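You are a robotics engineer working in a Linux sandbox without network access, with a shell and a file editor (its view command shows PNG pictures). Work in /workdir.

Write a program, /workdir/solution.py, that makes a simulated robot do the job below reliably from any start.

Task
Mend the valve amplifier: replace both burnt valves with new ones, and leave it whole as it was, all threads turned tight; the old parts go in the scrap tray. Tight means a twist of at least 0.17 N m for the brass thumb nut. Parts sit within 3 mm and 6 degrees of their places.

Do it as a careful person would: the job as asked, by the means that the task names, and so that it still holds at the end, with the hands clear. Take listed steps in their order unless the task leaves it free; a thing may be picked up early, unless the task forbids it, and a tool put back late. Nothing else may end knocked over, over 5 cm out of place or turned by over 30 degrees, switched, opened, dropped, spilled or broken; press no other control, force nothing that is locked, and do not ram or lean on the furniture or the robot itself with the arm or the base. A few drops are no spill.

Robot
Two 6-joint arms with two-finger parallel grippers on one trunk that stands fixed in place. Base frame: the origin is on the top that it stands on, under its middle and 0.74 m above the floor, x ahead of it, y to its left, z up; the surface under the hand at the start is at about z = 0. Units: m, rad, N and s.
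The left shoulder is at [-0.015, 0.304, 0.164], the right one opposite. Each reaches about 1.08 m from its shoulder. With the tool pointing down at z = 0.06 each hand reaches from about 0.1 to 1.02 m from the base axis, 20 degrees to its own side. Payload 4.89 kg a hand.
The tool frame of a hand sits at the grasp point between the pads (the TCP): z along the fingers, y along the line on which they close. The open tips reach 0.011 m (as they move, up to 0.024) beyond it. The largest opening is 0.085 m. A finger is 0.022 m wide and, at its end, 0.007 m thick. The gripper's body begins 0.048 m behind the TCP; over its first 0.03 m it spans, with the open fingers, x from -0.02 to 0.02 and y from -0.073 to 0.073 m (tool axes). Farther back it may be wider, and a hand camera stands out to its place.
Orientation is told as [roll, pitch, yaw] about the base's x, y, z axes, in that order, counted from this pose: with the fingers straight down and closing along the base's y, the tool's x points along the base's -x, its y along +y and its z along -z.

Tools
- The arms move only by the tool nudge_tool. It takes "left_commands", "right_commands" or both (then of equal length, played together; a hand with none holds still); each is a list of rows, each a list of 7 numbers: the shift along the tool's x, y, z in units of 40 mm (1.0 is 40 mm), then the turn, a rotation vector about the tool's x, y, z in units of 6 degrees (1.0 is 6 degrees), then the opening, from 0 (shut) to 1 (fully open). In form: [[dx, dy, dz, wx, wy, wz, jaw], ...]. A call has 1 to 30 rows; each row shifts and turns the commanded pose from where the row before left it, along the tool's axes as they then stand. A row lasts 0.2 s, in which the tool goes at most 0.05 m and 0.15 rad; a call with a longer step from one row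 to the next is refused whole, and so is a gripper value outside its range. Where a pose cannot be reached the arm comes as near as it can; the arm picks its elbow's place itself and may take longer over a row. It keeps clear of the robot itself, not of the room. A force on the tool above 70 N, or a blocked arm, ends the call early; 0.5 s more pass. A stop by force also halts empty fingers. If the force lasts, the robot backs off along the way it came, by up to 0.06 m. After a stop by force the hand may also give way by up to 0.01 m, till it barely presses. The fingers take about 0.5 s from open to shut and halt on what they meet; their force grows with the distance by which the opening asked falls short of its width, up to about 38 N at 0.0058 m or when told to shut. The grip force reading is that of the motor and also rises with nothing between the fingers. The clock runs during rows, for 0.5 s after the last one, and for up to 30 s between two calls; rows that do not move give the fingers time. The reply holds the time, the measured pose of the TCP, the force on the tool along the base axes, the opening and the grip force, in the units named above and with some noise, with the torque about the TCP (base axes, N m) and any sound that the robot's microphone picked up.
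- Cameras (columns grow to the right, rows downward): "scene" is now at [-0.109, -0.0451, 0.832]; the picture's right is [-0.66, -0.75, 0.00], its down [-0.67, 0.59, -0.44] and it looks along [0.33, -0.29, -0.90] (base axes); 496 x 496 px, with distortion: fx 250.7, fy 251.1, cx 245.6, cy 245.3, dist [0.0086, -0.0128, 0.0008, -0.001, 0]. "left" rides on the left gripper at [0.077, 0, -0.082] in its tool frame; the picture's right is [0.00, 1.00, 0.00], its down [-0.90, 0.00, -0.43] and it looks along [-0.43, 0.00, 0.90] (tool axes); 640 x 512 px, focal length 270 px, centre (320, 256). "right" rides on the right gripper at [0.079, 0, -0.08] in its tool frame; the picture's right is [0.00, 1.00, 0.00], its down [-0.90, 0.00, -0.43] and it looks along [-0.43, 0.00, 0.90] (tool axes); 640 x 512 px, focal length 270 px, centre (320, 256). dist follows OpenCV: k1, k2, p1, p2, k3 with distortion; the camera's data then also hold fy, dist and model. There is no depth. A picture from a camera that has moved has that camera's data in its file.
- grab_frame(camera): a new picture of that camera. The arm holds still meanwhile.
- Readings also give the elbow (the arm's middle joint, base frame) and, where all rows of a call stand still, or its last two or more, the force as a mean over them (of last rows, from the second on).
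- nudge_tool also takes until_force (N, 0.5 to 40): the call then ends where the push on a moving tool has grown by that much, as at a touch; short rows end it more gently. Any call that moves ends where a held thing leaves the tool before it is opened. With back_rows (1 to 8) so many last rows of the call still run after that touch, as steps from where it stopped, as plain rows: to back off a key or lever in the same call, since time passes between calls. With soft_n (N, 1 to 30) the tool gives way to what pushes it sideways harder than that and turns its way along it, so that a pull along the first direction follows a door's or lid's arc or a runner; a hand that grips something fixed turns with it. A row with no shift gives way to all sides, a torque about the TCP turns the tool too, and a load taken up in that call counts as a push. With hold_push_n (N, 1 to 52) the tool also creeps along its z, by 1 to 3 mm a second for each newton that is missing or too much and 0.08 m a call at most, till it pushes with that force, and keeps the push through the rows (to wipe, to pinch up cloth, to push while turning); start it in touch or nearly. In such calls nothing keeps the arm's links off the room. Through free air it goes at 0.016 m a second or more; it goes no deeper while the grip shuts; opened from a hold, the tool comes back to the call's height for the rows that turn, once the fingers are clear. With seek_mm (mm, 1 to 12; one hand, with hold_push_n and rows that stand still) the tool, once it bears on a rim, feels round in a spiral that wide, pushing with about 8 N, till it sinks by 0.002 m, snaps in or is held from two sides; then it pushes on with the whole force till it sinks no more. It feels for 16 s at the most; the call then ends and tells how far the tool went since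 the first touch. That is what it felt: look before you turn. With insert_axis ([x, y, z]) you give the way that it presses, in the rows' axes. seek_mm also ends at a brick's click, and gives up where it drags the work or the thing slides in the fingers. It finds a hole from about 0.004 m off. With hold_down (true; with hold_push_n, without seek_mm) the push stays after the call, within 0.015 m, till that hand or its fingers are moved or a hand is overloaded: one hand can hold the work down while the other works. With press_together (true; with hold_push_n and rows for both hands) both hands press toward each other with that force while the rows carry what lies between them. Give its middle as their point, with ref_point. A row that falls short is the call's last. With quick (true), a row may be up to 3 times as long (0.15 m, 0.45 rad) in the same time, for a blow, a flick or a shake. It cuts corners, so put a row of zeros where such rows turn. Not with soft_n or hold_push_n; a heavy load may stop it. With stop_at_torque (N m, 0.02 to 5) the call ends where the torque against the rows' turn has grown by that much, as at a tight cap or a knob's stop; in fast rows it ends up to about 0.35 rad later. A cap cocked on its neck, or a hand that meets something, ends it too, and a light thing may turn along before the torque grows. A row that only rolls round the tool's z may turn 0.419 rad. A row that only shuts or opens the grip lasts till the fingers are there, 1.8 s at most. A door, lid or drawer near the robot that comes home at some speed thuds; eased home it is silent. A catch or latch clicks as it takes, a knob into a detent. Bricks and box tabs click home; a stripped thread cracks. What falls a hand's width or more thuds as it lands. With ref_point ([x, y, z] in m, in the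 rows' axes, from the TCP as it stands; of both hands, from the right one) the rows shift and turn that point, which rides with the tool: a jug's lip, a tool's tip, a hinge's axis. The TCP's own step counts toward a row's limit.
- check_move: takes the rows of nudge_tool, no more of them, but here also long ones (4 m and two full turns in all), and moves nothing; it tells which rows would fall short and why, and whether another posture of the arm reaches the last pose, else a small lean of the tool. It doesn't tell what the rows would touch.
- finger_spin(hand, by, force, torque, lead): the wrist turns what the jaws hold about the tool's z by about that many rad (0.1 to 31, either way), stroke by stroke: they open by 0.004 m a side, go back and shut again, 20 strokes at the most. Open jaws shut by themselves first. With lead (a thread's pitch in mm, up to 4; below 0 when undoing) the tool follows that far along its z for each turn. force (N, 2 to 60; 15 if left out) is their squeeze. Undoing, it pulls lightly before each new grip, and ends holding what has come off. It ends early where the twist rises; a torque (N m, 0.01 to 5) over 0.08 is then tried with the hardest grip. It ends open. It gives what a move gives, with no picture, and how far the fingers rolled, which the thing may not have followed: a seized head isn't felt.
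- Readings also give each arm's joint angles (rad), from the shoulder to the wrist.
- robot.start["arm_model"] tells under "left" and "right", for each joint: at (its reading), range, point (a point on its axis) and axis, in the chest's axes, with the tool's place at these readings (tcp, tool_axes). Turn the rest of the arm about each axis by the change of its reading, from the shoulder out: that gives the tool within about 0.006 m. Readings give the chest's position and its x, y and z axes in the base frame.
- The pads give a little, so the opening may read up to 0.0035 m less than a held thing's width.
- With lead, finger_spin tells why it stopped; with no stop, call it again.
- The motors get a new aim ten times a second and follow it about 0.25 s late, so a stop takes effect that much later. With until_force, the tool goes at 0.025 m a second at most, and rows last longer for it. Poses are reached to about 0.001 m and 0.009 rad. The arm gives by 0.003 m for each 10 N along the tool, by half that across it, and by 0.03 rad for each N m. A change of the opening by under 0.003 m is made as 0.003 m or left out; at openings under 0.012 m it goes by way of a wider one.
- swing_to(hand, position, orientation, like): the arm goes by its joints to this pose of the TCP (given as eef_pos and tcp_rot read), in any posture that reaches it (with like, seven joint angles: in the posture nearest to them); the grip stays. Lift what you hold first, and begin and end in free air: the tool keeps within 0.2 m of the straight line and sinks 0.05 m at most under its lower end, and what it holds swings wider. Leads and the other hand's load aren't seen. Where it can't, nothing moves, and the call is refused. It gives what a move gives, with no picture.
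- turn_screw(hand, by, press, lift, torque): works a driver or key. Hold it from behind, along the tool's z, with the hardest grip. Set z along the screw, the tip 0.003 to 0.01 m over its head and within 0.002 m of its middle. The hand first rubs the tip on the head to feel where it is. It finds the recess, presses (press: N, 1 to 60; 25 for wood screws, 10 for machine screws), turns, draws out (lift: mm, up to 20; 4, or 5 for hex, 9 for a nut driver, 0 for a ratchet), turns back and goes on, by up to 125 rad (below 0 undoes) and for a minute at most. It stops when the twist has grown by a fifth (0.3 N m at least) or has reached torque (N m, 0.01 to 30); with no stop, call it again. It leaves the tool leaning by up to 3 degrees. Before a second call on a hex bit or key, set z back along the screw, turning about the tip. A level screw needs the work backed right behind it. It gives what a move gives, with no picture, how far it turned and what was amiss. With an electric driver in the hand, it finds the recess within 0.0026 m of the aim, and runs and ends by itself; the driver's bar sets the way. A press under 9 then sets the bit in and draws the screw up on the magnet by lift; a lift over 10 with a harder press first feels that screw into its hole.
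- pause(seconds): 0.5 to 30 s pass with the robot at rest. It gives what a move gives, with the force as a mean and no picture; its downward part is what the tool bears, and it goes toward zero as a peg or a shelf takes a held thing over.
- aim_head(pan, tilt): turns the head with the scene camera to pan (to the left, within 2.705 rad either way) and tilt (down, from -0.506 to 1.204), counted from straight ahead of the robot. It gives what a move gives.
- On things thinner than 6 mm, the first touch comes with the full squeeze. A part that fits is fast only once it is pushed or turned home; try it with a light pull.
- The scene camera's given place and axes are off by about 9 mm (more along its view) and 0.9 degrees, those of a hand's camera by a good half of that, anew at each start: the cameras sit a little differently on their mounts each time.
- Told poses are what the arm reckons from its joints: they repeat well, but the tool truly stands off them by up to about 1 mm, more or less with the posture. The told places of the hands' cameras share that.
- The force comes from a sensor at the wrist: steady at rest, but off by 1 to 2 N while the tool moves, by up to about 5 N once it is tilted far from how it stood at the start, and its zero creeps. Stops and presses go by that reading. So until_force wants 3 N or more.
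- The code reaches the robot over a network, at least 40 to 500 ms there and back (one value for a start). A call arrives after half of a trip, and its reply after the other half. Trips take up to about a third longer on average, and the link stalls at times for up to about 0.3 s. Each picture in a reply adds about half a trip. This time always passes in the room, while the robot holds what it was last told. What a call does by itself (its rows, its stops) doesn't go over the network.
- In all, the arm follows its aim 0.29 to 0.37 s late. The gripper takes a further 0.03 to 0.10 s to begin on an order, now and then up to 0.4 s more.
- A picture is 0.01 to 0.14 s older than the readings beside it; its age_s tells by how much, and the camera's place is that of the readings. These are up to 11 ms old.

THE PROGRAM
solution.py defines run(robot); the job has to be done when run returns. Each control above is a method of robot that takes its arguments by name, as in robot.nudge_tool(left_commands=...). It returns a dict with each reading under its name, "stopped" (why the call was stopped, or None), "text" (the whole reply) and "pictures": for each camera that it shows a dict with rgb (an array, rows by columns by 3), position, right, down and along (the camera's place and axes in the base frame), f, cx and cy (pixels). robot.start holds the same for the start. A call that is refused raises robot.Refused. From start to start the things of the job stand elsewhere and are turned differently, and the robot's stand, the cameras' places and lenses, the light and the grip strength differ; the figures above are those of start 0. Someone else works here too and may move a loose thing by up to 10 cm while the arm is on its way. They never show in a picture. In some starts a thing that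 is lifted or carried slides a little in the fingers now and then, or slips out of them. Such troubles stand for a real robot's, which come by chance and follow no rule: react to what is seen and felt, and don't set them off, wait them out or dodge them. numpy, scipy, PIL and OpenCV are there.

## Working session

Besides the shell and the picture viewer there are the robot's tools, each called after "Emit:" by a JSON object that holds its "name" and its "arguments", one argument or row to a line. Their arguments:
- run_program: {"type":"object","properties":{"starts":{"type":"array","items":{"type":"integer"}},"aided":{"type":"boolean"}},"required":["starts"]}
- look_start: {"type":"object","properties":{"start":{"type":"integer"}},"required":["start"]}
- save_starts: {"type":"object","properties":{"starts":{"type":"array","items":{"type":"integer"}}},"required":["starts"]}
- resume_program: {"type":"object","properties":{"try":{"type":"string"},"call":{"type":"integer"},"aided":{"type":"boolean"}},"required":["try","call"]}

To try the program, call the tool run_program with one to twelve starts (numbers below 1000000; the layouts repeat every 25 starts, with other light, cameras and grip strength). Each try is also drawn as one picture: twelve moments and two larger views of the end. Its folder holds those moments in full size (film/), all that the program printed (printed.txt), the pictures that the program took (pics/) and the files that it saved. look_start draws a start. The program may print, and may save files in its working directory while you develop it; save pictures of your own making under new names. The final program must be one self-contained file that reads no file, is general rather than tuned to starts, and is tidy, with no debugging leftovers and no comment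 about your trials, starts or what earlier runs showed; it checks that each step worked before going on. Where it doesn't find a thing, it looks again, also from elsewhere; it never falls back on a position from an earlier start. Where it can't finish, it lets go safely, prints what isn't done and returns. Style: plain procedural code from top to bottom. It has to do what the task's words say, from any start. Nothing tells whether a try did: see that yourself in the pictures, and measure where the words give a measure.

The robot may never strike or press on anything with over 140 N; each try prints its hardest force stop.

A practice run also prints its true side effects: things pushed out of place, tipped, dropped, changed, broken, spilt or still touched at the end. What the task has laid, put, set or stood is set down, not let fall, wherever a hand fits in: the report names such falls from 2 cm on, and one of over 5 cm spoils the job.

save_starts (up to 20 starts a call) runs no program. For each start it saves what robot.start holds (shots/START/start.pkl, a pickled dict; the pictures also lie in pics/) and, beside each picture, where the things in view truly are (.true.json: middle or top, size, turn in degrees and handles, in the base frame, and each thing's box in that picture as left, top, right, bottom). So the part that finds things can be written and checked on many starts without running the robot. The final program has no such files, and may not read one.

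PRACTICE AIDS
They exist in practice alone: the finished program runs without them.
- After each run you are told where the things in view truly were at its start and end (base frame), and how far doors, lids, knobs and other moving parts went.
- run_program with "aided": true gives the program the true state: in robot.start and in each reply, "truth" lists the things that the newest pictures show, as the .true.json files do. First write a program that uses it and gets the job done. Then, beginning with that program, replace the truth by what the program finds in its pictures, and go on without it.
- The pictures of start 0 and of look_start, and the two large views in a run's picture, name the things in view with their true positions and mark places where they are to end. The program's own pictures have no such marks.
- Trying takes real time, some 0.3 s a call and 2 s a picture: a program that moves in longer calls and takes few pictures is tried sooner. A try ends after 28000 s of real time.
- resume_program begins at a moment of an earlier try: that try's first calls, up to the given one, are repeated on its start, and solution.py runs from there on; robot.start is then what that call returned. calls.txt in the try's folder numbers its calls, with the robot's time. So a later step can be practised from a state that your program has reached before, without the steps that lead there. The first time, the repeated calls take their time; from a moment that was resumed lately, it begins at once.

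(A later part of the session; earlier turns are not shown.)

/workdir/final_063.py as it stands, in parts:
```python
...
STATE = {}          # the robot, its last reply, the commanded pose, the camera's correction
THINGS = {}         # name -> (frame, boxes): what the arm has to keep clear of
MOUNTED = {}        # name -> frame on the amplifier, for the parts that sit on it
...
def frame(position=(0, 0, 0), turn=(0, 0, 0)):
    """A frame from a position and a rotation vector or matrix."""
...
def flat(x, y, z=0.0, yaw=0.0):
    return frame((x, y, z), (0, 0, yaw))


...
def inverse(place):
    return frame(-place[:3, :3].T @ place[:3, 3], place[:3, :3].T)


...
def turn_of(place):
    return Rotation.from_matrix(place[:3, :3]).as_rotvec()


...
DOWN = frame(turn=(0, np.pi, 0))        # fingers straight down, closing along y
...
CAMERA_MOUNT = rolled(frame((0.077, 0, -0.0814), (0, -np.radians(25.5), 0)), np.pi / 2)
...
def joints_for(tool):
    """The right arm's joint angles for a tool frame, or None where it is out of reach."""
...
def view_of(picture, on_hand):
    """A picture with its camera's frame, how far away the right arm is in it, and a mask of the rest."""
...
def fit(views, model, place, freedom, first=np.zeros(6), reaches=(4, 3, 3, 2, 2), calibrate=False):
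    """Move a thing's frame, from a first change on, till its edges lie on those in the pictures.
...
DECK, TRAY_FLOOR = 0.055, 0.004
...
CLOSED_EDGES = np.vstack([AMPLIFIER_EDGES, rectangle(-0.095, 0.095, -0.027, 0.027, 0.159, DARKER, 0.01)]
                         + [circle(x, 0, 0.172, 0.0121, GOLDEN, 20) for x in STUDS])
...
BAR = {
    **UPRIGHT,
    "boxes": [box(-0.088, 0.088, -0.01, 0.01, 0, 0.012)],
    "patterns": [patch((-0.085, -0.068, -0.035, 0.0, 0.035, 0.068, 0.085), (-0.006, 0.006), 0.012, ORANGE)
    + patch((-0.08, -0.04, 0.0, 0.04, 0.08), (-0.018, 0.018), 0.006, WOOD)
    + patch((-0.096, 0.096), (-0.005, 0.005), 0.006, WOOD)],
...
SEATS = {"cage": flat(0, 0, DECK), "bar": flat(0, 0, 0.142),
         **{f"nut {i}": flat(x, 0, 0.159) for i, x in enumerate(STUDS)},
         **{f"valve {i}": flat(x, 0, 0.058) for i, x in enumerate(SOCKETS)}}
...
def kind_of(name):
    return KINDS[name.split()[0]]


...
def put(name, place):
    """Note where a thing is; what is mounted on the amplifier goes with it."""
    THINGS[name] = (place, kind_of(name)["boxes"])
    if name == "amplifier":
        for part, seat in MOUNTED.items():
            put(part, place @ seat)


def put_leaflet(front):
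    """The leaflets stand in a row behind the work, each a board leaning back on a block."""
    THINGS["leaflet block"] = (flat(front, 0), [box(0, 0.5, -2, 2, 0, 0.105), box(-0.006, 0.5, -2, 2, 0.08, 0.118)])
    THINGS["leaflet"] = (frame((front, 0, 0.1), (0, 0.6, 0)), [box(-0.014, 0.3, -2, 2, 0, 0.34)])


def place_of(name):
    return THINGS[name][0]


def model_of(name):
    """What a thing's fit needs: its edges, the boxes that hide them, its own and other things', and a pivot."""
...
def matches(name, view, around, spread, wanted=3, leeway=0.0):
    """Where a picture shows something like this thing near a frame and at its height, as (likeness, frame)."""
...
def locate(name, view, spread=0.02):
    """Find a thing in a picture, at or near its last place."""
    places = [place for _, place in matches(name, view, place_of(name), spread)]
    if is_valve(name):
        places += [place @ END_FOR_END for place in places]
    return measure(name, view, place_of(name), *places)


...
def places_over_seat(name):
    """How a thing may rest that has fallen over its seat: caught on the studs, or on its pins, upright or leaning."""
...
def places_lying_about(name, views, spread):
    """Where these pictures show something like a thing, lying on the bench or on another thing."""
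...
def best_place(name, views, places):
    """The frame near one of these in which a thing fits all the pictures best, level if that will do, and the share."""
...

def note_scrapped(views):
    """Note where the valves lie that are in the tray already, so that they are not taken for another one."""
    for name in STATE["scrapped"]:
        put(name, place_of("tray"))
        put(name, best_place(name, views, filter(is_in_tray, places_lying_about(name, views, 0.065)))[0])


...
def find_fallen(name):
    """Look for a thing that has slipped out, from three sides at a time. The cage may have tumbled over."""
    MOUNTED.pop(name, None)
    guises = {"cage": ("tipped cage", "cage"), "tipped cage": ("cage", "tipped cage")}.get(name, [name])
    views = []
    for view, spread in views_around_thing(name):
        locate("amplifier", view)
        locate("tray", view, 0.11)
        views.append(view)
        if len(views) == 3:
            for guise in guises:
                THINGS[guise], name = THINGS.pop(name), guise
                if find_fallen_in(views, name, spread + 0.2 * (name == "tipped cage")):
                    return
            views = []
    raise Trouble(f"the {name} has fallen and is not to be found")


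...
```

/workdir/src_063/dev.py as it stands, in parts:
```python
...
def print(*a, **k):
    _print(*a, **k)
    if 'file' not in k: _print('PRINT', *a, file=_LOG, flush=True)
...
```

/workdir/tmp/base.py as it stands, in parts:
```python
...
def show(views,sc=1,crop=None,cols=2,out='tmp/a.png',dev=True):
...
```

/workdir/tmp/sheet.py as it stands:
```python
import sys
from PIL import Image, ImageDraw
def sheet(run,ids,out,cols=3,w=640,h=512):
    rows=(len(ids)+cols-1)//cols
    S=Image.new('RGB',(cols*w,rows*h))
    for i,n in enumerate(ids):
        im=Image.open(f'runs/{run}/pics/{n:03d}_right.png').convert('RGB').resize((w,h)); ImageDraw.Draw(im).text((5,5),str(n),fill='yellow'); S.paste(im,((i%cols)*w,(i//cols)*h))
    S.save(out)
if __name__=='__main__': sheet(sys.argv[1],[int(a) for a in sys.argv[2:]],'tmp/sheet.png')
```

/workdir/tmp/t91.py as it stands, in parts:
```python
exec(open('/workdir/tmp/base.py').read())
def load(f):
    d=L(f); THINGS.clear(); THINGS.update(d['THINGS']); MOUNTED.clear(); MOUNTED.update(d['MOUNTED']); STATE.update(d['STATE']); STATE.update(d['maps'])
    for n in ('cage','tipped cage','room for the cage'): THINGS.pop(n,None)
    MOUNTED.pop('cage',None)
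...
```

View /workdir/tmp/sheet.png

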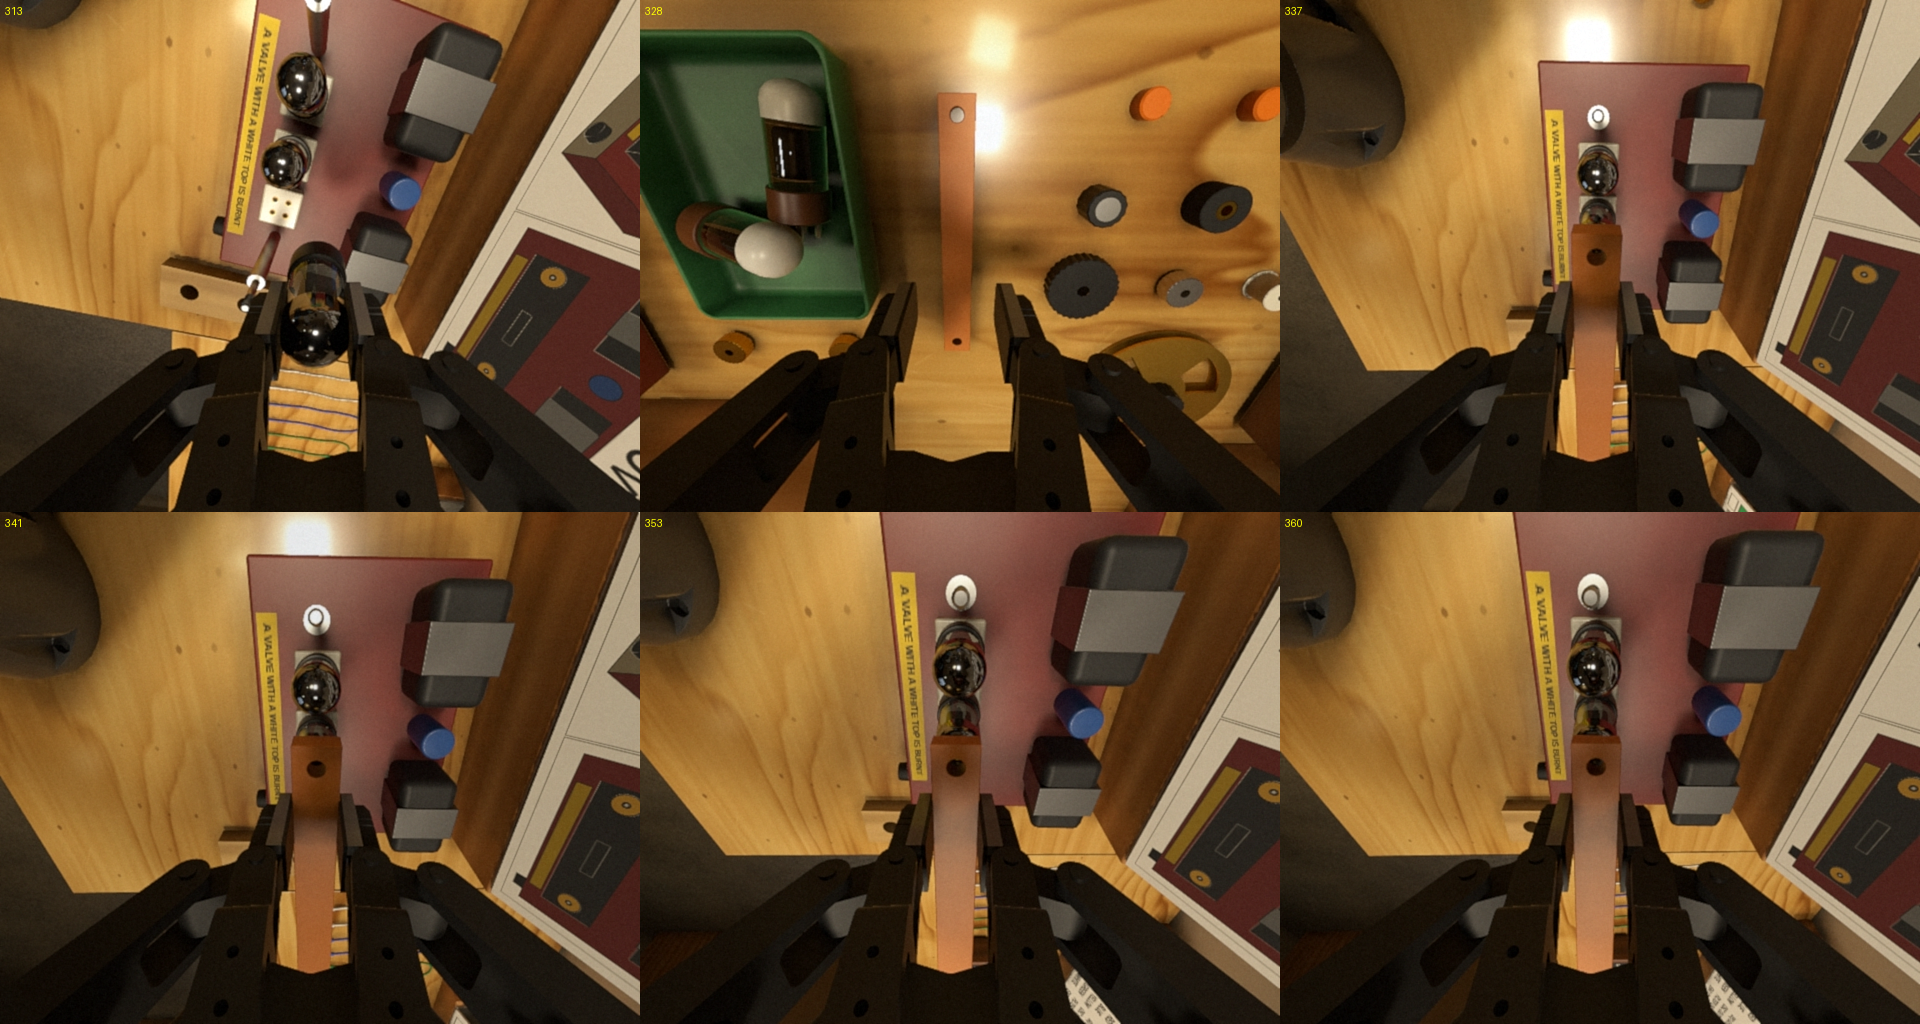

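```bash
cd /workdir && paste <(grep grab runs/063_start214/calls.txt) <(ls runs/063_start214/pics | grep png | grep -v ^000) | sed -n '36,46p'; sed -n '284,302p' runs/063_start214/calls.txt;  grep -n "HOVER =" src/*.py; cat src/b_arm.py
```

```text
238 821.1 s grab_frame	271_right.png
251 851.9 s grab_frame	285_right.png
262 870.6 s grab_frame	296_right.png
268 888.8 s grab_frame	303_right.png
278 908.0 s grab_frame	313_right.png
292 940.6 s grab_frame	328_right.png
301 956.7 s grab_frame	337_right.png
305 961.8 s grab_frame	341_right.png
316 980.5 s grab_frame	353_right.png
323 995.0 s grab_frame	360_right.png
331 1012.0 s grab_frame	368_right.png
284 924.0 s nudge_tool
285 926.1 s nudge_tool
286 926.5 s check_move
287 930.0 s nudge_tool
288 935.6 s nudge_tool
289 936.1 s check_move
290 938.9 s nudge_tool
291 940.3 s nudge_tool
292 940.6 s grab_frame
293 942.3 s nudge_tool
294 945.6 s nudge_tool
295 946.9 s nudge_tool
296 949.2 s nudge_tool
297 950.7 s nudge_tool
298 951.0 s check_move
299 955.1 s nudge_tool
300 956.4 s nudge_tool
301 956.7 s grab_frame
302 958.4 s nudge_tool
src/b_arm.py:9:HOVER = 0.065                           # how far from a thing the hand stops to look at it
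# ---------------------------------------------------------------- the arm's geometry

JOINT_LOW = np.array([-2.9, -1.6, 0.15, -1.1, 0.3, -2.98])
JOINT_HIGH = np.array([2.9, 1.9, 2.8, 4.7, 2.84, 2.98])
FOOT = np.array([0.06, -0.42])          # the right arm's first axis
SHOULDER_SWEEP = 0.224                  # how far its shoulder swings out, at the height of the cage
OWN_MARGIN = 0.01                       # how far the robot keeps its fingers from its arm
SPIN_RADIUS = 0.195                     # this near to the first axis, the shoulder is in the way of rolling fingers
HOVER = 0.065                           # how far from a thing the hand stops to look at it
MARGINS = (0.015, 0.015, 0.011, 0.008, 0.006, 0.006, 0.006)     # the room kept on the way, for each attempt at a step
CLUTTER_HEIGHT = 0.035                  # how high odds and ends on the bench are taken to be
FAR_LIMIT = 0.435                       # how far ahead the bench is taken to be free, till the leaflets are seen
ARM_GIVE = 0.008                        # how far the hand lags when it drags the amplifier
CAMERA_MOUNT = rolled(frame((0.077, 0, -0.0814), (0, -np.radians(25.5), 0)), np.pi / 2)
TRUNK = (np.eye(4), [box(-0.13, 0.055, -0.05, 0.05, 0, 0.19), box(-0.02, 0.14, 0.34, 0.5, 0, 0.24)])
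NECK = (frame((0, 0, 0.164), (0, -0.246, 0)),
        [box(-0.022, 0.022, -0.022, 0.022, 0, 0.7), box(-0.08, 0.1, -0.09, 0.09, 0.58, 0.8)])
HAND_BOXES = [box(-0.043, 0.043, -0.043, 0.043, -0.17, -0.072), box(0.03, 0.105, -0.035, 0.035, -0.137, -0.073),
              box(-0.02, 0.02, -0.066, 0.066, -0.08, -0.025), box(-0.012, 0.012, -0.034, 0.034, -0.025, 0.023)]


def skeleton(joints, side=1):
    """The tool frames, and the points and axes of the links, for rows of joint angles."""
    q = np.atleast_2d(joints)[:, :, None]
    heading, zero = side * q[:, 0], 0 * q[:, 0]
    ahead = np.hstack([np.cos(heading), np.sin(heading), zero])
    aside = side * np.hstack([-np.sin(heading), np.cos(heading), zero])
    bend = q[:, 1] + q[:, 2]
    pitch = bend - q[:, 3]
    base = zero + [FOOT[0], side * FOOT[1], 0.164]
    elbow = base + 0.425 * (np.sin(q[:, 1]) * ahead + np.cos(q[:, 1]) * UP)
    wrist = elbow + 0.392 * (np.sin(bend) * ahead + np.cos(bend) * UP)
    onward = np.cos(pitch) * ahead - np.sin(pitch) * UP
    centre = wrist + 0.134 * aside + 0.1 * onward
    z = aside * np.cos(q[:, 4]) - (np.sin(pitch) * ahead + np.cos(pitch) * UP) * np.sin(q[:, 4])
    x = -onward * np.cos(q[:, 5]) - side * np.cross(z, onward) * np.sin(q[:, 5])
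    tools = np.tile(np.eye(4), (len(q), 1, 1))
    tools[:, :3] = np.stack([x, np.cross(z, x), z, centre + 0.242 * z], axis=2)
    return tools, base, elbow, wrist, centre, aside, onward


def joints_for(tool):
    """The right arm's joint angles for a tool frame, or None where it is out of reach."""
    x, z = tool[:3, 0], tool[:3, 2]
    centre = tool[:3, 3] - 0.242 * z - [*FOOT, 0.164]
    radius = np.hypot(centre[0], centre[1])
    if radius < 0.15:
        return None
    heading = np.arctan2(centre[1], centre[0]) - np.arcsin(0.134 / radius)
    ahead = np.array([np.cos(heading), np.sin(heading), 0])
    pitch = np.arctan2(-z @ ahead, -z[2])
    onward = np.cos(pitch) * ahead - np.sin(pitch) * UP
    out, high = (centre - 0.1 * onward) @ ahead, centre[2] - 0.1 * onward[2]
    cosine = (out ** 2 + high ** 2 - 0.425 ** 2 - 0.392 ** 2) / (2 * 0.425 * 0.392)
    if abs(cosine) > 1:
        return None
    elbow = np.arccos(cosine)
    shoulder = np.arctan2(out, high) - np.arctan2(0.392 * np.sin(elbow), 0.425 + 0.392 * cosine)
    swing = np.arccos(np.clip(z[1] * ahead[0] - z[0] * ahead[1], -1, 1))
    roll = np.arctan2(-np.cross(z, onward) @ x, -onward @ x)
    joints = np.array([heading, shoulder, elbow, shoulder + elbow - pitch, swing, roll])
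    return joints if np.all(joints > JOINT_LOW) and np.all(joints < JOINT_HIGH) else None


def swung(tool, by):
    """Where a turn of the right arm's first joint takes a tool frame."""
    return flat(*FOOT, 0, by) @ flat(*-FOOT) @ tool


def tip_reach(gap):
    """How far the finger tips stand beyond the TCP."""
    return np.sqrt(0.0572 ** 2 - (gap / 2 - 0.005) ** 2) - 0.0335


def finger_parts(gap):
    """One finger as straight pieces: (y, z) at both ends, half width along x, half thickness."""
    y, tip = gap / 2, tip_reach(gap)
    knuckle = (y + 0.0255, tip - 0.051)
    crank = (0.055 + gap / 12, -0.063 - gap * 0.28)
    return [((y + 0.004, tip - 0.004), (y + 0.004, tip - 0.036), 0.011, 0.004),
            ((y + 0.007, tip - 0.026), (y + 0.012, tip - 0.045), 0.013, 0.007),
            ((y + 0.012, tip - 0.042), knuckle, 0.014, 0.007),
            (knuckle, crank, 0.014, 0.008),
            ((y + 0.008, tip - 0.046), (0.013, -0.077), 0.02, 0.007)]


def hand_balls(gap):
    """The gripper and its camera as balls (x, y, z, radius) in the tool frame."""
    balls = [(0, 0, z, 0.043) for z in (-0.135, -0.115, -0.095)]
    balls += [(0, y, -0.07, 0.023) for y in (-0.02, 0, 0.02)]
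    balls += [(x, y, z, 0.022) for x, z in ((0.05, -0.115), (0.083, -0.095)) for y in (-0.012, 0.012)]
    for start, end, width, radius in finger_parts(gap):
        for y, z in np.linspace(start, end, 5):
            balls += [(x, side * y, z, radius) for x in (radius - width, 0, width - radius) for side in (-1, 1)]
    return np.array(balls)


def balls_of(boxes):
    """Fill boxes with balls."""
    balls = []
    for low, high in boxes:
        radius = min(np.min(high - low) / 2, 0.014)
        axes = [np.linspace(a + radius, b - radius, int(np.ceil((b - a - 2 * radius) / 0.016)) + 1)
                for a, b in zip(low, high)]
        balls += [(x, y, z, radius) for x in axes[0] for y in axes[1] for z in axes[2]]
    return np.array(balls)


def arm_balls(joints):
    """The tool frames, and the links as balls: centres, radii and the number of their link."""
    tools, base, elbow, wrist, centre, aside, onward = skeleton(joints)
    z = tools[:, :3, 2]
    ahead = np.cross(aside, UP)
    links = [(base - 0.13 * UP, base + 0.02 * UP, 0.066, 4),
             (base + 0.05 * aside, base + 0.145 * aside, 0.075, 5),
             (base + 0.138 * aside, elbow + 0.138 * aside, 0.062, 14),
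             (elbow + 0.02 * aside, elbow + 0.155 * aside, 0.07, 4),
             (elbow + 0.007 * aside, wrist + 0.007 * aside, 0.047, 13),
             (wrist - 0.025 * aside, wrist + 0.134 * aside, 0.05, 6),
             (centre - 0.125 * onward, centre, 0.05, 5),
             (centre - 0.025 * z, centre + 0.085 * z, 0.047, 5)]
    rim = base + 0.186 * aside
    links += [(rim + 0.046 * spoke, rim - 0.046 * spoke, 0.03, 2)
              for spoke in (ahead, UP, 0.707 * (ahead + UP), 0.707 * (ahead - UP))]
    links += [(base + 0.138 * aside, base + 0.138 * aside, 0.086, 1)]
    centres = np.concatenate([np.linspace(a, b, count, axis=1) for a, b, _, count in links], axis=1)
    counts = [link[3] for link in links]
    numbers = [*range(8), 1, 1, 1, 1, 1]
    return tools, centres, np.repeat([link[2] for link in links], counts), np.repeat(numbers, counts)


def box_distance(points, place, boxes):
    """Distance from each point to the nearest of a thing's boxes (below 0 inside)."""
    local = apply(inverse(place), points)
    nearest = np.inf
    for low, high in boxes:
        out = np.maximum(low - local, local - high)
        nearest = np.minimum(nearest, np.linalg.norm(np.maximum(out, 0), axis=-1) + np.minimum(out.max(-1), 0))
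    return nearest


def room_distance(points, skip=()):
    """Distance from each point to the known things and to the odds and ends on the bench."""
    nearest = np.hypot(bench_distance("clutter", points), np.maximum(points[..., 2] - CLUTTER_HEIGHT, 0))
    for name, (place, boxes) in THINGS.items():
        if name not in skip:
            nearest = np.minimum(nearest, box_distance(points, place, boxes))
    return nearest


def clearance(joints, gap, load=None, skip=(), low=False):
    """The least room that arm, hand and load have, for each row of joint angles.

    The hand and its load may touch the things named in skip; with low, also the bench. On the way
    (not low) the shoulder's room counts threefold: it follows the first joint alone and cannot stray.
    """
    tools, arm, radii, link = arm_balls(joints)
    hand = hand_balls(gap) if load is None else np.vstack([hand_balls(gap), load])
    held = hand[:, :3] @ tools[:, :3, :3].transpose(0, 2, 1) + tools[:, None, :3, 3]
    room = [(room_distance(arm[:, link == 1]) - radii[link == 1]) * (1 if low else 3),
            np.minimum(room_distance(arm[:, link > 1]), arm[:, link > 1, 2] - 0.01) - radii[link > 1],
            room_distance(held, skip) - hand[:, 3]]
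    bulky = slice(0, 10) if low else slice(None)
    room.append(held[:, bulky, 2] - hand[bulky, 3])
    every = np.r_[0:10, 10:len(hand):5]
    padded = hand[every, 3] + OWN_MARGIN * (every >= 10)
    for mine, my_radii, others in ((held[:, every], padded, (link < 3) | (link == 4)),
                                   (arm[:, link > 4], radii[link > 4], link < 3)):
        spans = np.linalg.norm(mine[:, :, None] - arm[:, None, others], axis=3) - radii[others]
        room.append(spans.min(2) - my_radii)
    return np.min([part.min(1) for part in room], axis=0)


def joint_steps(a, b, step=0.035):
    weights = np.array([1, 1, 1, 0.5, 0.5, 0.3])
    return np.linspace(a, b, int(np.max(np.abs(b - a) * weights) / step) + 2)


def find_path(start, goal, gap, load=None):
    """Joint waypoints from start to goal that keep clear of everything, or None."""
    ends = clearance(np.array([start, goal]), gap, load)

    def free(a, b):
        steps = joint_steps(a, b)
        wanted = np.full(len(steps), STATE["margin"])
        for end, room in zip((start, goal), ends):
            wanted = np.minimum(wanted, room - 0.002 + 0.02 * np.abs(steps - end).max(1))
        return all(np.all(clearance(steps[part], gap, load) >= wanted[part])
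                   for part in (slice(None, None, 6), slice(None)))

    def raised(joints, height):
        tool = skeleton(joints)[0][0]
        return joints_for(shifted(tool, UP * max(height - tool[2, 3], 0)))

    if free(start, goal):
        return [start, goal]
    for height in (0.14, 0.2, 0.26, 0.32, 0.38, 0.44):
        path = [start, raised(start, height), raised(goal, height), goal]
        if all(q is not None for q in path) and all(free(a, b) for a, b in zip(path, path[1:])):
            return path
    random = np.random.default_rng(0)
    trees = [[[start]], [[goal]]]
    for count in range(240):
        grown, other = trees[count % 2], trees[1 - count % 2]
        near = (start, goal)[random.integers(2)]
        level = random.uniform() < 0.7 and max(abs(q[4] - np.pi / 2) for q in (start, goal)) < 0.05
        via = near + random.normal(size=6) * [0.4, 0.35, 0.4, 0.4, 0.3, 0.9]
        if level:
            via[3:5] = via[1] + via[2] - (near[1] + near[2] - near[3]), near[4]
        via = np.clip(via, JOINT_LOW, JOINT_HIGH)
        if skeleton(via)[0][0, 2, 2] > -0.45 or clearance(via, gap, load)[0] < STATE["margin"]:
            continue
        stems = [min(tree, key=lambda path: np.abs(path[-1] - via).sum()) for tree in (grown, other)]
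        if free(stems[0][-1], via):
            grown.append(stems[0] + [via])
            if free(via, stems[1][-1]):
                path = grown[-1] + stems[1][::-1]
                return path[::-1] if count % 2 else path
    return None
```

```bash
cd /workdir && cat > solution.py <<'E'
def run(robot):
    r = robot.start
    print('tool', r['right_eef_pos'], r['right_tcp_rot'], r['right_finger_gap'], r['right_joint angles'], r['right_contact_force'])
    print(r['text'][:600])
    r = robot.grab_frame(camera='right')
    for t in r.get('truth', []): print({k: v for k, v in t.items() if k != 'box'})
E
```

```text
(no output)
```

Emit:
{"name": "resume_program", "arguments": {
  "try": "063_start214",
  "call": 297,
  "aided": true
}}

```text
start 214: the program ran to its end; ended at 951 s after 1 calls; force stops 0; side effects: amp bar is still touched; picture: runs/064_start214/film.png
truly, at the start (base frame, m): valve amplifier middle [0.354, -0.534, 0.086], turned -92.0 degrees; valve cage middle [0.326, -0.533, 0.117], turned -92.0 degrees; valve middle [0.151, -0.759, 0.015], turned -75.0 degrees; valve middle [0.328, -0.795, 0.015], turned -66.0 degrees; brass thumb nut middle [0.329, -0.456, 0.165], turned -92.0 degrees; brass thumb nut middle [0.323, -0.611, 0.165], turned -92.0 degrees; burnt valve middle [0.328, -0.49, 0.099], turned -92.0 degrees; burnt valve middle [0.325, -0.577, 0.099], turned -92.0 degrees; scrap tray top [0.298, -0.283, 0.004], turned -90.0 degrees; blue mini plug middle [0.321, -0.925, 0.006], turned 90.0 degrees; white mini plug middle [0.321, -0.885, 0.006], turned 90.0 degrees; blue mini plug middle [0.321, -0.965, 0.006], turned 90.0 degrees; white mini plug middle [0.321, -0.845, 0.006], turned 90.0 degrees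; green mini plug middle [0.321, -1.005, 0.006], turned 90.0 degrees; reel platter middle [0.361, -0.085, 0.006], turned -90.0 degrees; tape machine knob middle [0.421, -0.115, 0.009], turned -90.0 degrees
truly, at the end (base frame, m): valve amplifier middle [0.354, -0.534, 0.086], turned -92.0 degrees; valve retainer bar middle [0.382, -0.174, 0.056], turned 0.0 degrees; valve cage middle [0.12, -0.083, 0.062], turned -90.0 degrees; valve middle [0.327, -0.489, 0.099], turned 88.0 degrees; valve middle [0.326, -0.533, 0.099], turned -92.0 degrees; valve middle [0.324, -0.577, 0.099], turned 88.0 degrees; brass thumb nut middle [0.42, -0.353, 0.007], turned -32.0 degrees; brass thumb nut middle [0.422, -0.263, 0.007], turned -16.0 degrees; burnt valve middle [0.278, -0.26, 0.019], turned -104.0 degrees; burnt valve middle [0.316, -0.295, 0.03], turned 81.0 degrees; scrap tray top [0.298, -0.284, 0.004], turned -90.0 degrees; tape machine knob middle [0.301, -0.085, 0.009], turned -90.0 degrees; reel platter middle [0.361, -0.085, 0.006], turned -90.0 degrees; tape machine knob middle [0.421, -0.115, 0.009], turned -90.0 degrees; scrap tray middle [0.298, -0.284, 0.016], turned -90.0 degrees; roller cap middle [0.246, -0.07, 0.006], turned -90.0 degrees
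0.0758]
right_tcp_rot: [0.002, 0.0, 0.005]
right_contact_force: [0.1, 0.5, -1.8]
right_ft_torque: [-0.07, 0.04, -0.02]
right_finger_gap: 0.02
right_grip_force: 38.8
right_joint angles: [0.363, -0.11, 0.0, 2.435, 2.325, 1.569, 0.356]
right_elbow: [0.0141, -0.43, 0.
{'name': 'valve amplifier', 'centre': [0.354, -0.534, 0.086], 'size': [0.24, 0.184, 0.171], 'yaw': -92.0, 'tilt': 0, 'foot_top_z': [0.0, 0.171]}
{'name': 'valve retainer bar', 'centre': [0.382, -0.174, 0.056], 'size': [0.176, 0.02, 0.012], 'yaw': 0.0, 'tilt': 0, 'foot_top_z': [0.05, 0.062]}
{'name': 'valve cage', 'centre': [0.12, -0.083, 0.062], 'size': [0.19, 0.054, 0.124], 'yaw': -90.0, 'tilt': 0, 'foot_top_z': [0.0, 0.124]}
{'name': 'valve', 'centre': [0.327, -0.489, 0.099], 'size': [0.032, 0.032, 0.082], 'yaw': 88.0, 'tilt': 0, 'foot_top_z': [0.058, 0.14]}
{'name': 'valve', 'centre': [0.324, -0.577, 0.099], 'size': [0.032, 0.032, 0.082], 'yaw': 88.0, 'tilt': 0, 'foot_top_z': [0.058, 0.14]}
{'name': 'brass thumb nut', 'centre': [0.42, -0.353, 0.007], 'size': [0.025, 0.025, 0.013], 'yaw': -32.0, 'tilt': 0, 'foot_top_z': [0.0, 0.013]}
{'name': 'brass thumb nut', 'centre': [0.422, -0.263, 0.007], 'size': [0.025, 0.025, 0.013], 'yaw': -16.0, 'tilt': 0, 'foot_top_z': [0.0, 0.013]}
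{'name': 'burnt valve', 'centre': [0.278, -0.26, 0.019], 'size': [0.032, 0.032, 0.082], 'yaw': -104.0, 'tilt': 93, 'foot_top_z': [-0.004, 0.042]}
{'name': 'burnt valve', 'centre': [0.316, -0.295, 0.03], 'size': [0.032, 0.032, 0.082], 'yaw': 81.0, 'tilt': 65, 'foot_top_z': [-0.002, 0.063]}
{'name': 'scrap tray', 'top': [0.298, -0.284, 0.004], 'size': [0.104, 0.144], 'yaw': -90.0}
{'name': 'tape machine knob', 'centre': [0.301, -0.085, 0.009], 'size': [0.024, 0.024, 0.017], 'yaw': -90.0, 'tilt': 0, 'foot_top_z': [0.0, 0.017]}
{'name': 'reel platter', 'centre': [0.361, -0.085, 0.006], 'size': [0.05, 0.05, 0.012], 'yaw': -90.0, 'tilt': 0, 'foot_top_z': [0.0, 0.012]}
{'name': 'tape machine knob', 'centre': [0.421, -0.115, 0.009], 'size': [0.024, 0.024, 0.017], 'yaw': -90.0, 'tilt': 0, 'foot_top_z': [0.0, 0.017]}
{'name': 'scrap tray', 'centre': [0.298, -0.284, 0.016], 'size': [0.11, 0.15, 0.032], 'yaw': -90.0, 'tilt': 0, 'foot_top_z': [0.0, 0.032]}
{'name': 'roller cap', 'centre': [0.246, -0.07, 0.006], 'size': [0.016, 0.016, 0.011], 'yaw': -90.0, 'tilt': 0, 'foot_top_z': [0.0, 0.011]}
{'name': 'pinch roller', 'centre': [0.301, -0.015, 0.009], 'size': [0.029, 0.029, 0.017], 'yaw': -90.0, 'tilt': 0, 'foot_top_z': [0.0, 0.017]}
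```

```bash
cd /workdir; head -c 700 runs/064_start214/printed.txt; python tmp/sheet.py 064_start214 $(ls runs/064_start214/pics | grep png | tail -1 | cut -c1-3); ls runs/064_start214/pics | tail -3; sed -n 1,60p tmp/base.py; cat src/a_head.py
```

```text
tool [0.3297, -0.1742, 0.0758] [0.002, 0.0, 0.005] 0.02 [0.363, -0.11, 0.0, 2.435, 2.325, 1.569, 0.356] [0.1, 0.5, -1.8]
clock: 950.7
left_eef_pos: [0.2084, 0.1565, 0.6998]
left_tcp_rot: [0.002, 0.0, -0.602]
left_contact_force: [0.5, -0.9, 0.5]
left_ft_torque: [0.14, 0.09, -0.01]
left_finger_gap: 0.0848
left_grip_force: 0.0
left_joint angles: [0.602, 0.002, 0.0, 0.447, 0.45, 1.573, 0.0]
left_elbow: [0.057, 0.414, 0.589]
right_eef_pos: [0.3297, -0.1742, 0.0758]
right_tcp_rot: [0.002, 0.0, 0.005]
right_contact_force: [0.1, 0.5, -1.8]
right_ft_torque: [-0.07, 0.04, -0.02]
right_finger_gap: 0.02
right_grip_force: 38.8
right_joint angles: [0.363, -0.11, 0.0, 2.435, 2.325, 1.569, 0.356]
right_elbo335_right.json
335_right.png
import pickle,glob,os,sys,time
for f in ('a_head','b_arm','c_move','d_see','e_things','f_find','g_hand','h_job'):
    if os.path.exists(f'/workdir/src/{f}.py'): exec(open(f'/workdir/src/{f}.py').read().replace('    now, STATE["fix"] = frames(change)\n','    now, STATE["fix"] = frames(change); STATE["dev"] = (found, miss, trust)\n'))
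np.set_printoptions(precision=4,suppress=True,linewidth=200)
STATE['margin']=.015; STATE['fix']=np.eye(4); STATE['held']=None
def L(f): return pickle.load(open(f,'rb'))
def V(f):
    d=L(f); STATE['reply']=d['read']; v=view_of(d,'scene' not in f and 'left' not in f); v['truth']=d['truth']; v['name']=f; v['tool']=measured(); v['read']=d['read']; return v
def TR(s):
    T=[]
    for f in glob.glob(f'/workdir/sv/{s}/*.pkl'):
        for t in L(f)['truth']:
            if 'centre' in t and not any(t['name']==o['name'] and np.linalg.norm(np.subtract(t['centre'],o['centre']))<.015 for o in T): T.append(t)
    return T
def amp_true(T):
    c=[t for t in T if t['name']=='valve cage'][0]; return flat(*c['centre'][:2],0,np.radians(c['yaw']))
def show(views,sc=1,crop=None,cols=2,out='tmp/a.png',dev=True):
    ims=[]; k=0; found,miss,trust=STATE['dev']
    for v in views:
        im=cv2.resize(np.uint8(v['rgb'][:,:,::-1]*(0.6+0.4*v['open'][...,None])),None,fx=sc,fy=sc,interpolation=cv2.INTER_CUBIC); k=0
        for w,pts,px,n,st in found:
            if w is v:
                for p,nn,m,t in zip(px,n,miss[k:],trust[k:]):
                    q=(p+nn*m+.5)*sc-.5; cv2.circle(im,tuple(int(round(a*16)) for a in q),16,(0,255,0) if abs(m)<1.3 and t>.1 else (0,0,255),-1,16,4)
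            k+=len(pts)
        if crop: im=im[int(crop[1]*sc):int(crop[3]*sc),int(crop[0]*sc):int(crop[2]*sc)]
        ims.append(im)
    if out is None: return ims
    sheet(ims,cols,out)
def sheet(ims,cols,out='tmp/a.png'):
    H=max(i.shape[0] for i in ims); W=max(i.shape[1] for i in ims)
    ims=[cv2.copyMakeBorder(i,0,H-i.shape[0],0,W-i.shape[1],0) for i in ims]
    while len(ims)%cols: ims.append(ims[0]*0)
    cv2.imwrite(out,np.vstack([np.hstack(ims[i:i+cols]) for i in range(0,len(ims),cols)]))
def W(run,n,cam='right'):
    """a view of a logged run, with the state as it was"""
    d=L(glob.glob(f'/workdir/runs/{run}/v{n:03d}_*.pkl')[0]); THINGS.clear(); THINGS.update(d['THINGS']); MOUNTED.clear(); MOUNTED.update(d['MOUNTED']); STATE.update(d['STATE'])
    return V(glob.glob(f'/workdir/runs/{run}/v{n:03d}_*.pkl')[0])
def zoom(v,point,s,out=360,gamma=1,pts=None,label=None):
    c=project(v,np.array(point,float)); k=out/(2*s); A=np.float32([[k,0,out/2-k*c[0]],[0,k,out/2-k*c[1]]])
    im=cv2.warpAffine(np.uint8(255*(v['rgb'][:,:,::-1]/255)**gamma),A,(out,out),flags=cv2.INTER_CUBIC)
    if pts is not None:
        for q in project(v,np.array(pts))@A[:,:2].T+A[:,2]: cv2.circle(im,tuple(int(round(a*16)) for a in q),14,(0,255,0),-1,16,4)
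    if label: cv2.putText(im,str(label),(4,16),0,.5,(255,255,255),1)
    return im
def near(v,word,p):
    return min([t for t in v['truth'] if word in t['name'] and 'centre' in t and 'holder' not in t['name']],key=lambda t:np.linalg.norm(np.subtract(t['centre'],p)))
"""Mend the valve amplifier: open it, swap the two burnt valves for new ones and close it again.

The right arm does the job; the left one only holds a new valve while the right one changes its
grip. Places are 4 x 4 frames in the base frame. Things are found by colour, then measured by fitting
their edges in the hand camera's pictures. Every move through the air is checked against a model of
the arm and the bench.
"""
from itertools import islice, product

import cv2
import numpy as np
from scipy.spatial.transform import Rotation

UP = np.array([0.0, 0.0, 1.0])
STATE = {}          # the robot, its last reply, the commanded pose, the camera's correction
THINGS = {}         # name -> (frame, boxes): what the arm has to keep clear of
MOUNTED = {}        # name -> frame on the amplifier, for the parts that sit on it


class Trouble(Exception):
    """A step did not work out."""


# ---------------------------------------------------------------- frames

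def frame(position=(0, 0, 0), turn=(0, 0, 0)):
    """A frame from a position and a rotation vector or matrix."""
    result = np.eye(4)
    turn = np.asarray(turn, float)
    result[:3, :3] = turn if turn.ndim == 2 else cv2.Rodrigues(turn)[0]
    result[:3, 3] = position
    return result


def flat(x, y, z=0.0, yaw=0.0):
    return frame((x, y, z), (0, 0, yaw))


def shifted(place, by):
    return frame(by) @ place


def backed(tool, by):
    return tool @ frame((0, 0, -by))


def rolled(place, by):
    return place @ frame(turn=(0, 0, by))


def inverse(place):
    return frame(-place[:3, :3].T @ place[:3, 3], place[:3, :3].T)


def apply(place, points):
    return np.asarray(points, float) @ place[:3, :3].T + place[:3, 3]


def turn_of(place):
    return Rotation.from_matrix(place[:3, :3]).as_rotvec()


def yaw_of(place):
    return np.arctan2(place[1, 0], place[0, 0])


def apart(a, b):
    """Distance and angle between two frames."""
    cosine = (np.sum(a[:3, :3] * b[:3, :3]) - 1) / 2
    return np.linalg.norm(a[:3, 3] - b[:3, 3]), np.arccos(np.clip(cosine, -1, 1))


def between(a, b, share):
    turn = frame(turn=turn_of(inverse(a) @ b) * share)
    return frame(a[:3, 3] + (b[:3, 3] - a[:3, 3]) * share, (a @ turn)[:3, :3])


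def wrapped(angle, period=2 * np.pi):
    return (angle + period / 2) % period - period / 2


def box(x0, x1, y0, y1, z0, z1):
    return np.array([[x0, y0, z0], [x1, y1, z1]], float)


def corners(bounds):
    return np.array([[x, y, z] for x in bounds[:, 0] for y in bounds[:, 1] for z in bounds[:, 2]])


DOWN = frame(turn=(0, np.pi, 0))        # fingers straight down, closing along y


def from_above(x, y, z, yaw=0.0, lean=0.0):
    """A tool frame whose camera looks toward yaw; with lean > 0 the fingers point that way too."""
    return flat(x, y, z, yaw) @ DOWN @ frame(turn=(0, -lean, 0))
```

```bash
cd /workdir && cp final_063.py solution.py && cat > tmp/png.py <<'E'
exec(open('/workdir/tmp/base.py').read())
import json
from PIL import Image
def mount_of(run):
    """camera in tool frame from the start picture (tool level there)"""
    return CAMERA_MOUNT
def P(run,n,gap=0.085,mount=None):
    f=f'/workdir/runs/{run}/pics/{n:03d}_right'; d=json.load(open(f+'.json')); d['rgb']=np.array(Image.open(f+'.png').convert('RGB'))
    cam=frame(d['position'],Rotation.from_matrix(np.column_stack([d['right'],d['down'],d['along']])).as_matrix())
    tool=cam@inverse(CAMERA_MOUNT if mount is None else mount); q=joints_for(tool)
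    if q is None: q=np.array([0,0,1.5,1.5,1.57,0])
    STATE['reply']={'right_eef_pos':tool[:3,3],'right_tcp_rot':Rotation.from_matrix((tool@DOWN)[:3,:3]).as_euler('xyz'),'right_joint angles':np.insert(q,2,0),'right_finger_gap':gap}
    v=view_of(d,True); v['read']=STATE['reply']; v['name']=f; return v
def ids(run): return sorted(int(os.path.basename(f)[:3]) for f in glob.glob(f'/workdir/runs/{run}/pics/*_right.png'))[1:]
def cal(run,ns,amp):
    THINGS.clear(); MOUNTED.clear(); MOUNTED.update(SEATS); STATE['fix']=np.eye(4); STATE['held']=None; STATE['scrapped']={}; put('amplifier',amp)
    vs=[P(run,n) for n in ns]; model={**model_of('amplifier'),'edges':lambda e:CLOSED_EDGES,'others':[]}
    p,s=fit(vs,model,amp,(.003,.003,0,0,0,.02),reaches=(12,10,8,6,4,3,2,2),calibrate=True); put('amplifier',p); return s,p[:2,3]
E
cat > tmp/t100.py <<'E'
exec(open('/workdir/tmp/png.py').read())
run='063_start214'; print(ids(run)[:12]); print(cal(run,ids(run)[2:9],flat(.326,-.533,0,np.radians(-92))))
v=P(run,328,.036); print('tool',v['tool'][:3,3]); MOUNTED.clear(); THINGS.clear()
put('bar',flat(.33,-.174)); print(locate('bar',v,.08),place_of('bar')[:3,3]); print([(round(s,2),p[:2,3]) for s,p in matches('bar',v,place_of('bar'),.08)])
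for dx in (0,.02,.035,.05,.07):
    print(dx,fit([v],model_of('bar'),flat(.33+dx,-.174),BAR['freedom'])[1])
run='063_start220'; print(ids(run)[:12]); print(cal(run,ids(run)[2:9],flat(.258,-.301,0,np.radians(-69))))
for n in ('cage','nut 0','nut 1'): MOUNTED.pop(n); THINGS.pop(n)
put('amplifier',flat(.295,-.297,0,np.radians(-69))); put('tray',flat(.328,-.023,0,np.radians(-100))); put_leaflet(.485)
vs=[P(run,n,0) for n in (207,211,215)]
for v in vs: print(locate('amplifier',v),place_of('amplifier')[:2,3])
for name in ('tipped cage','cage'):
    THINGS.pop('cage',0); THINGS.pop('tipped cage',0); put(name,flat(.295,-.297,DECK)); t=time.time()
    ps=places_over_seat(name)+places_lying_about(name,vs,.13+.2*(name=='tipped cage'))
    p,s=best_place(name,vs,ps); print(name,len(ps),s,p[:3,3],np.degrees(turn_of(p)),time.time()-t)
    fit(vs,model_of(name),p,kind_of(name)['freedom']); show(vs,cols=3,out=f'tmp/{name[0]}.png')
E
python tmp/t100.py
```

```text
[6, 11, 16, 21, 26, 31, 36, 41, 46, 51, 56, 62]
(np.float64(0.9015151515151515), array([ 0.3263, -0.5333]))
tool [ 0.3302 -0.1735  0.0892]
True [ 0.3296 -0.1736  0.    ]
[(np.float32(0.79), array([ 0.3288, -0.1744])), (np.float32(0.55), array([ 0.3792, -0.1744])), (np.float32(0.52), array([ 0.3198, -0.2176]))]
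0 0.9769230769230769
0.02 0.6
0.035 0.5769230769230769
0.05 0.5153846153846153
0.07 0.4461538461538462
[11, 16, 20, 26, 31, 36, 41, 47, 53, 59, 64, 69]
(np.float64(0.949402670414617), array([ 0.2579, -0.3012]))
True [ 0.2945 -0.2965]
True [ 0.2944 -0.2964]
True [ 0.2946 -0.2964]
tipped cage 18 0.8846153846153846 [ 0.115  -0.6051  0.    ] [  -0.       -0.     -179.9702] 4.480404376983643
cage 22 0.7422360248447205 [ 0.2914 -0.2973  0.0695] [ -2.8126   2.3132 -69.1613] 3.7431178092956543
```

```bash
cd /workdir && python -c "
import cv2,numpy as np
cv2.imwrite('tmp/a.png',np.vstack([cv2.imread('tmp/t.png'),cv2.imread('tmp/c.png')]))"; ls runs | grep -E "^0(5[0-9]|6)" | tr '\n' ' '; grep -l "tipped" runs/*/log.txt
```

```text
050_start66 050_start73 050_start74 051_start40 051_start41 051_start43 051_start44 051_start46 052_start44 053_start44 054_start44 055_start44 056_start44 057_start44 058_start76 058_start81 058_start83 058_start94 058_start95 059_start200 059_start201 059_start202 059_start203 059_start204 059_start205 059_start206 059_start207 059_start208 059_start209 059_start210 059_start211 060_start204 061_start204 062_start204 063_start212 063_start213 063_start214 063_start215 063_start216 063_start217 063_start218 063_start219 063_start220 063_start221 063_start222 063_start223 064_start214 runs/052_start44/log.txt
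runs/057_start44/log.txt
runs/060_start204/log.txt
runs/061_start204/log.txt
runs/062_start204/log.txt
```

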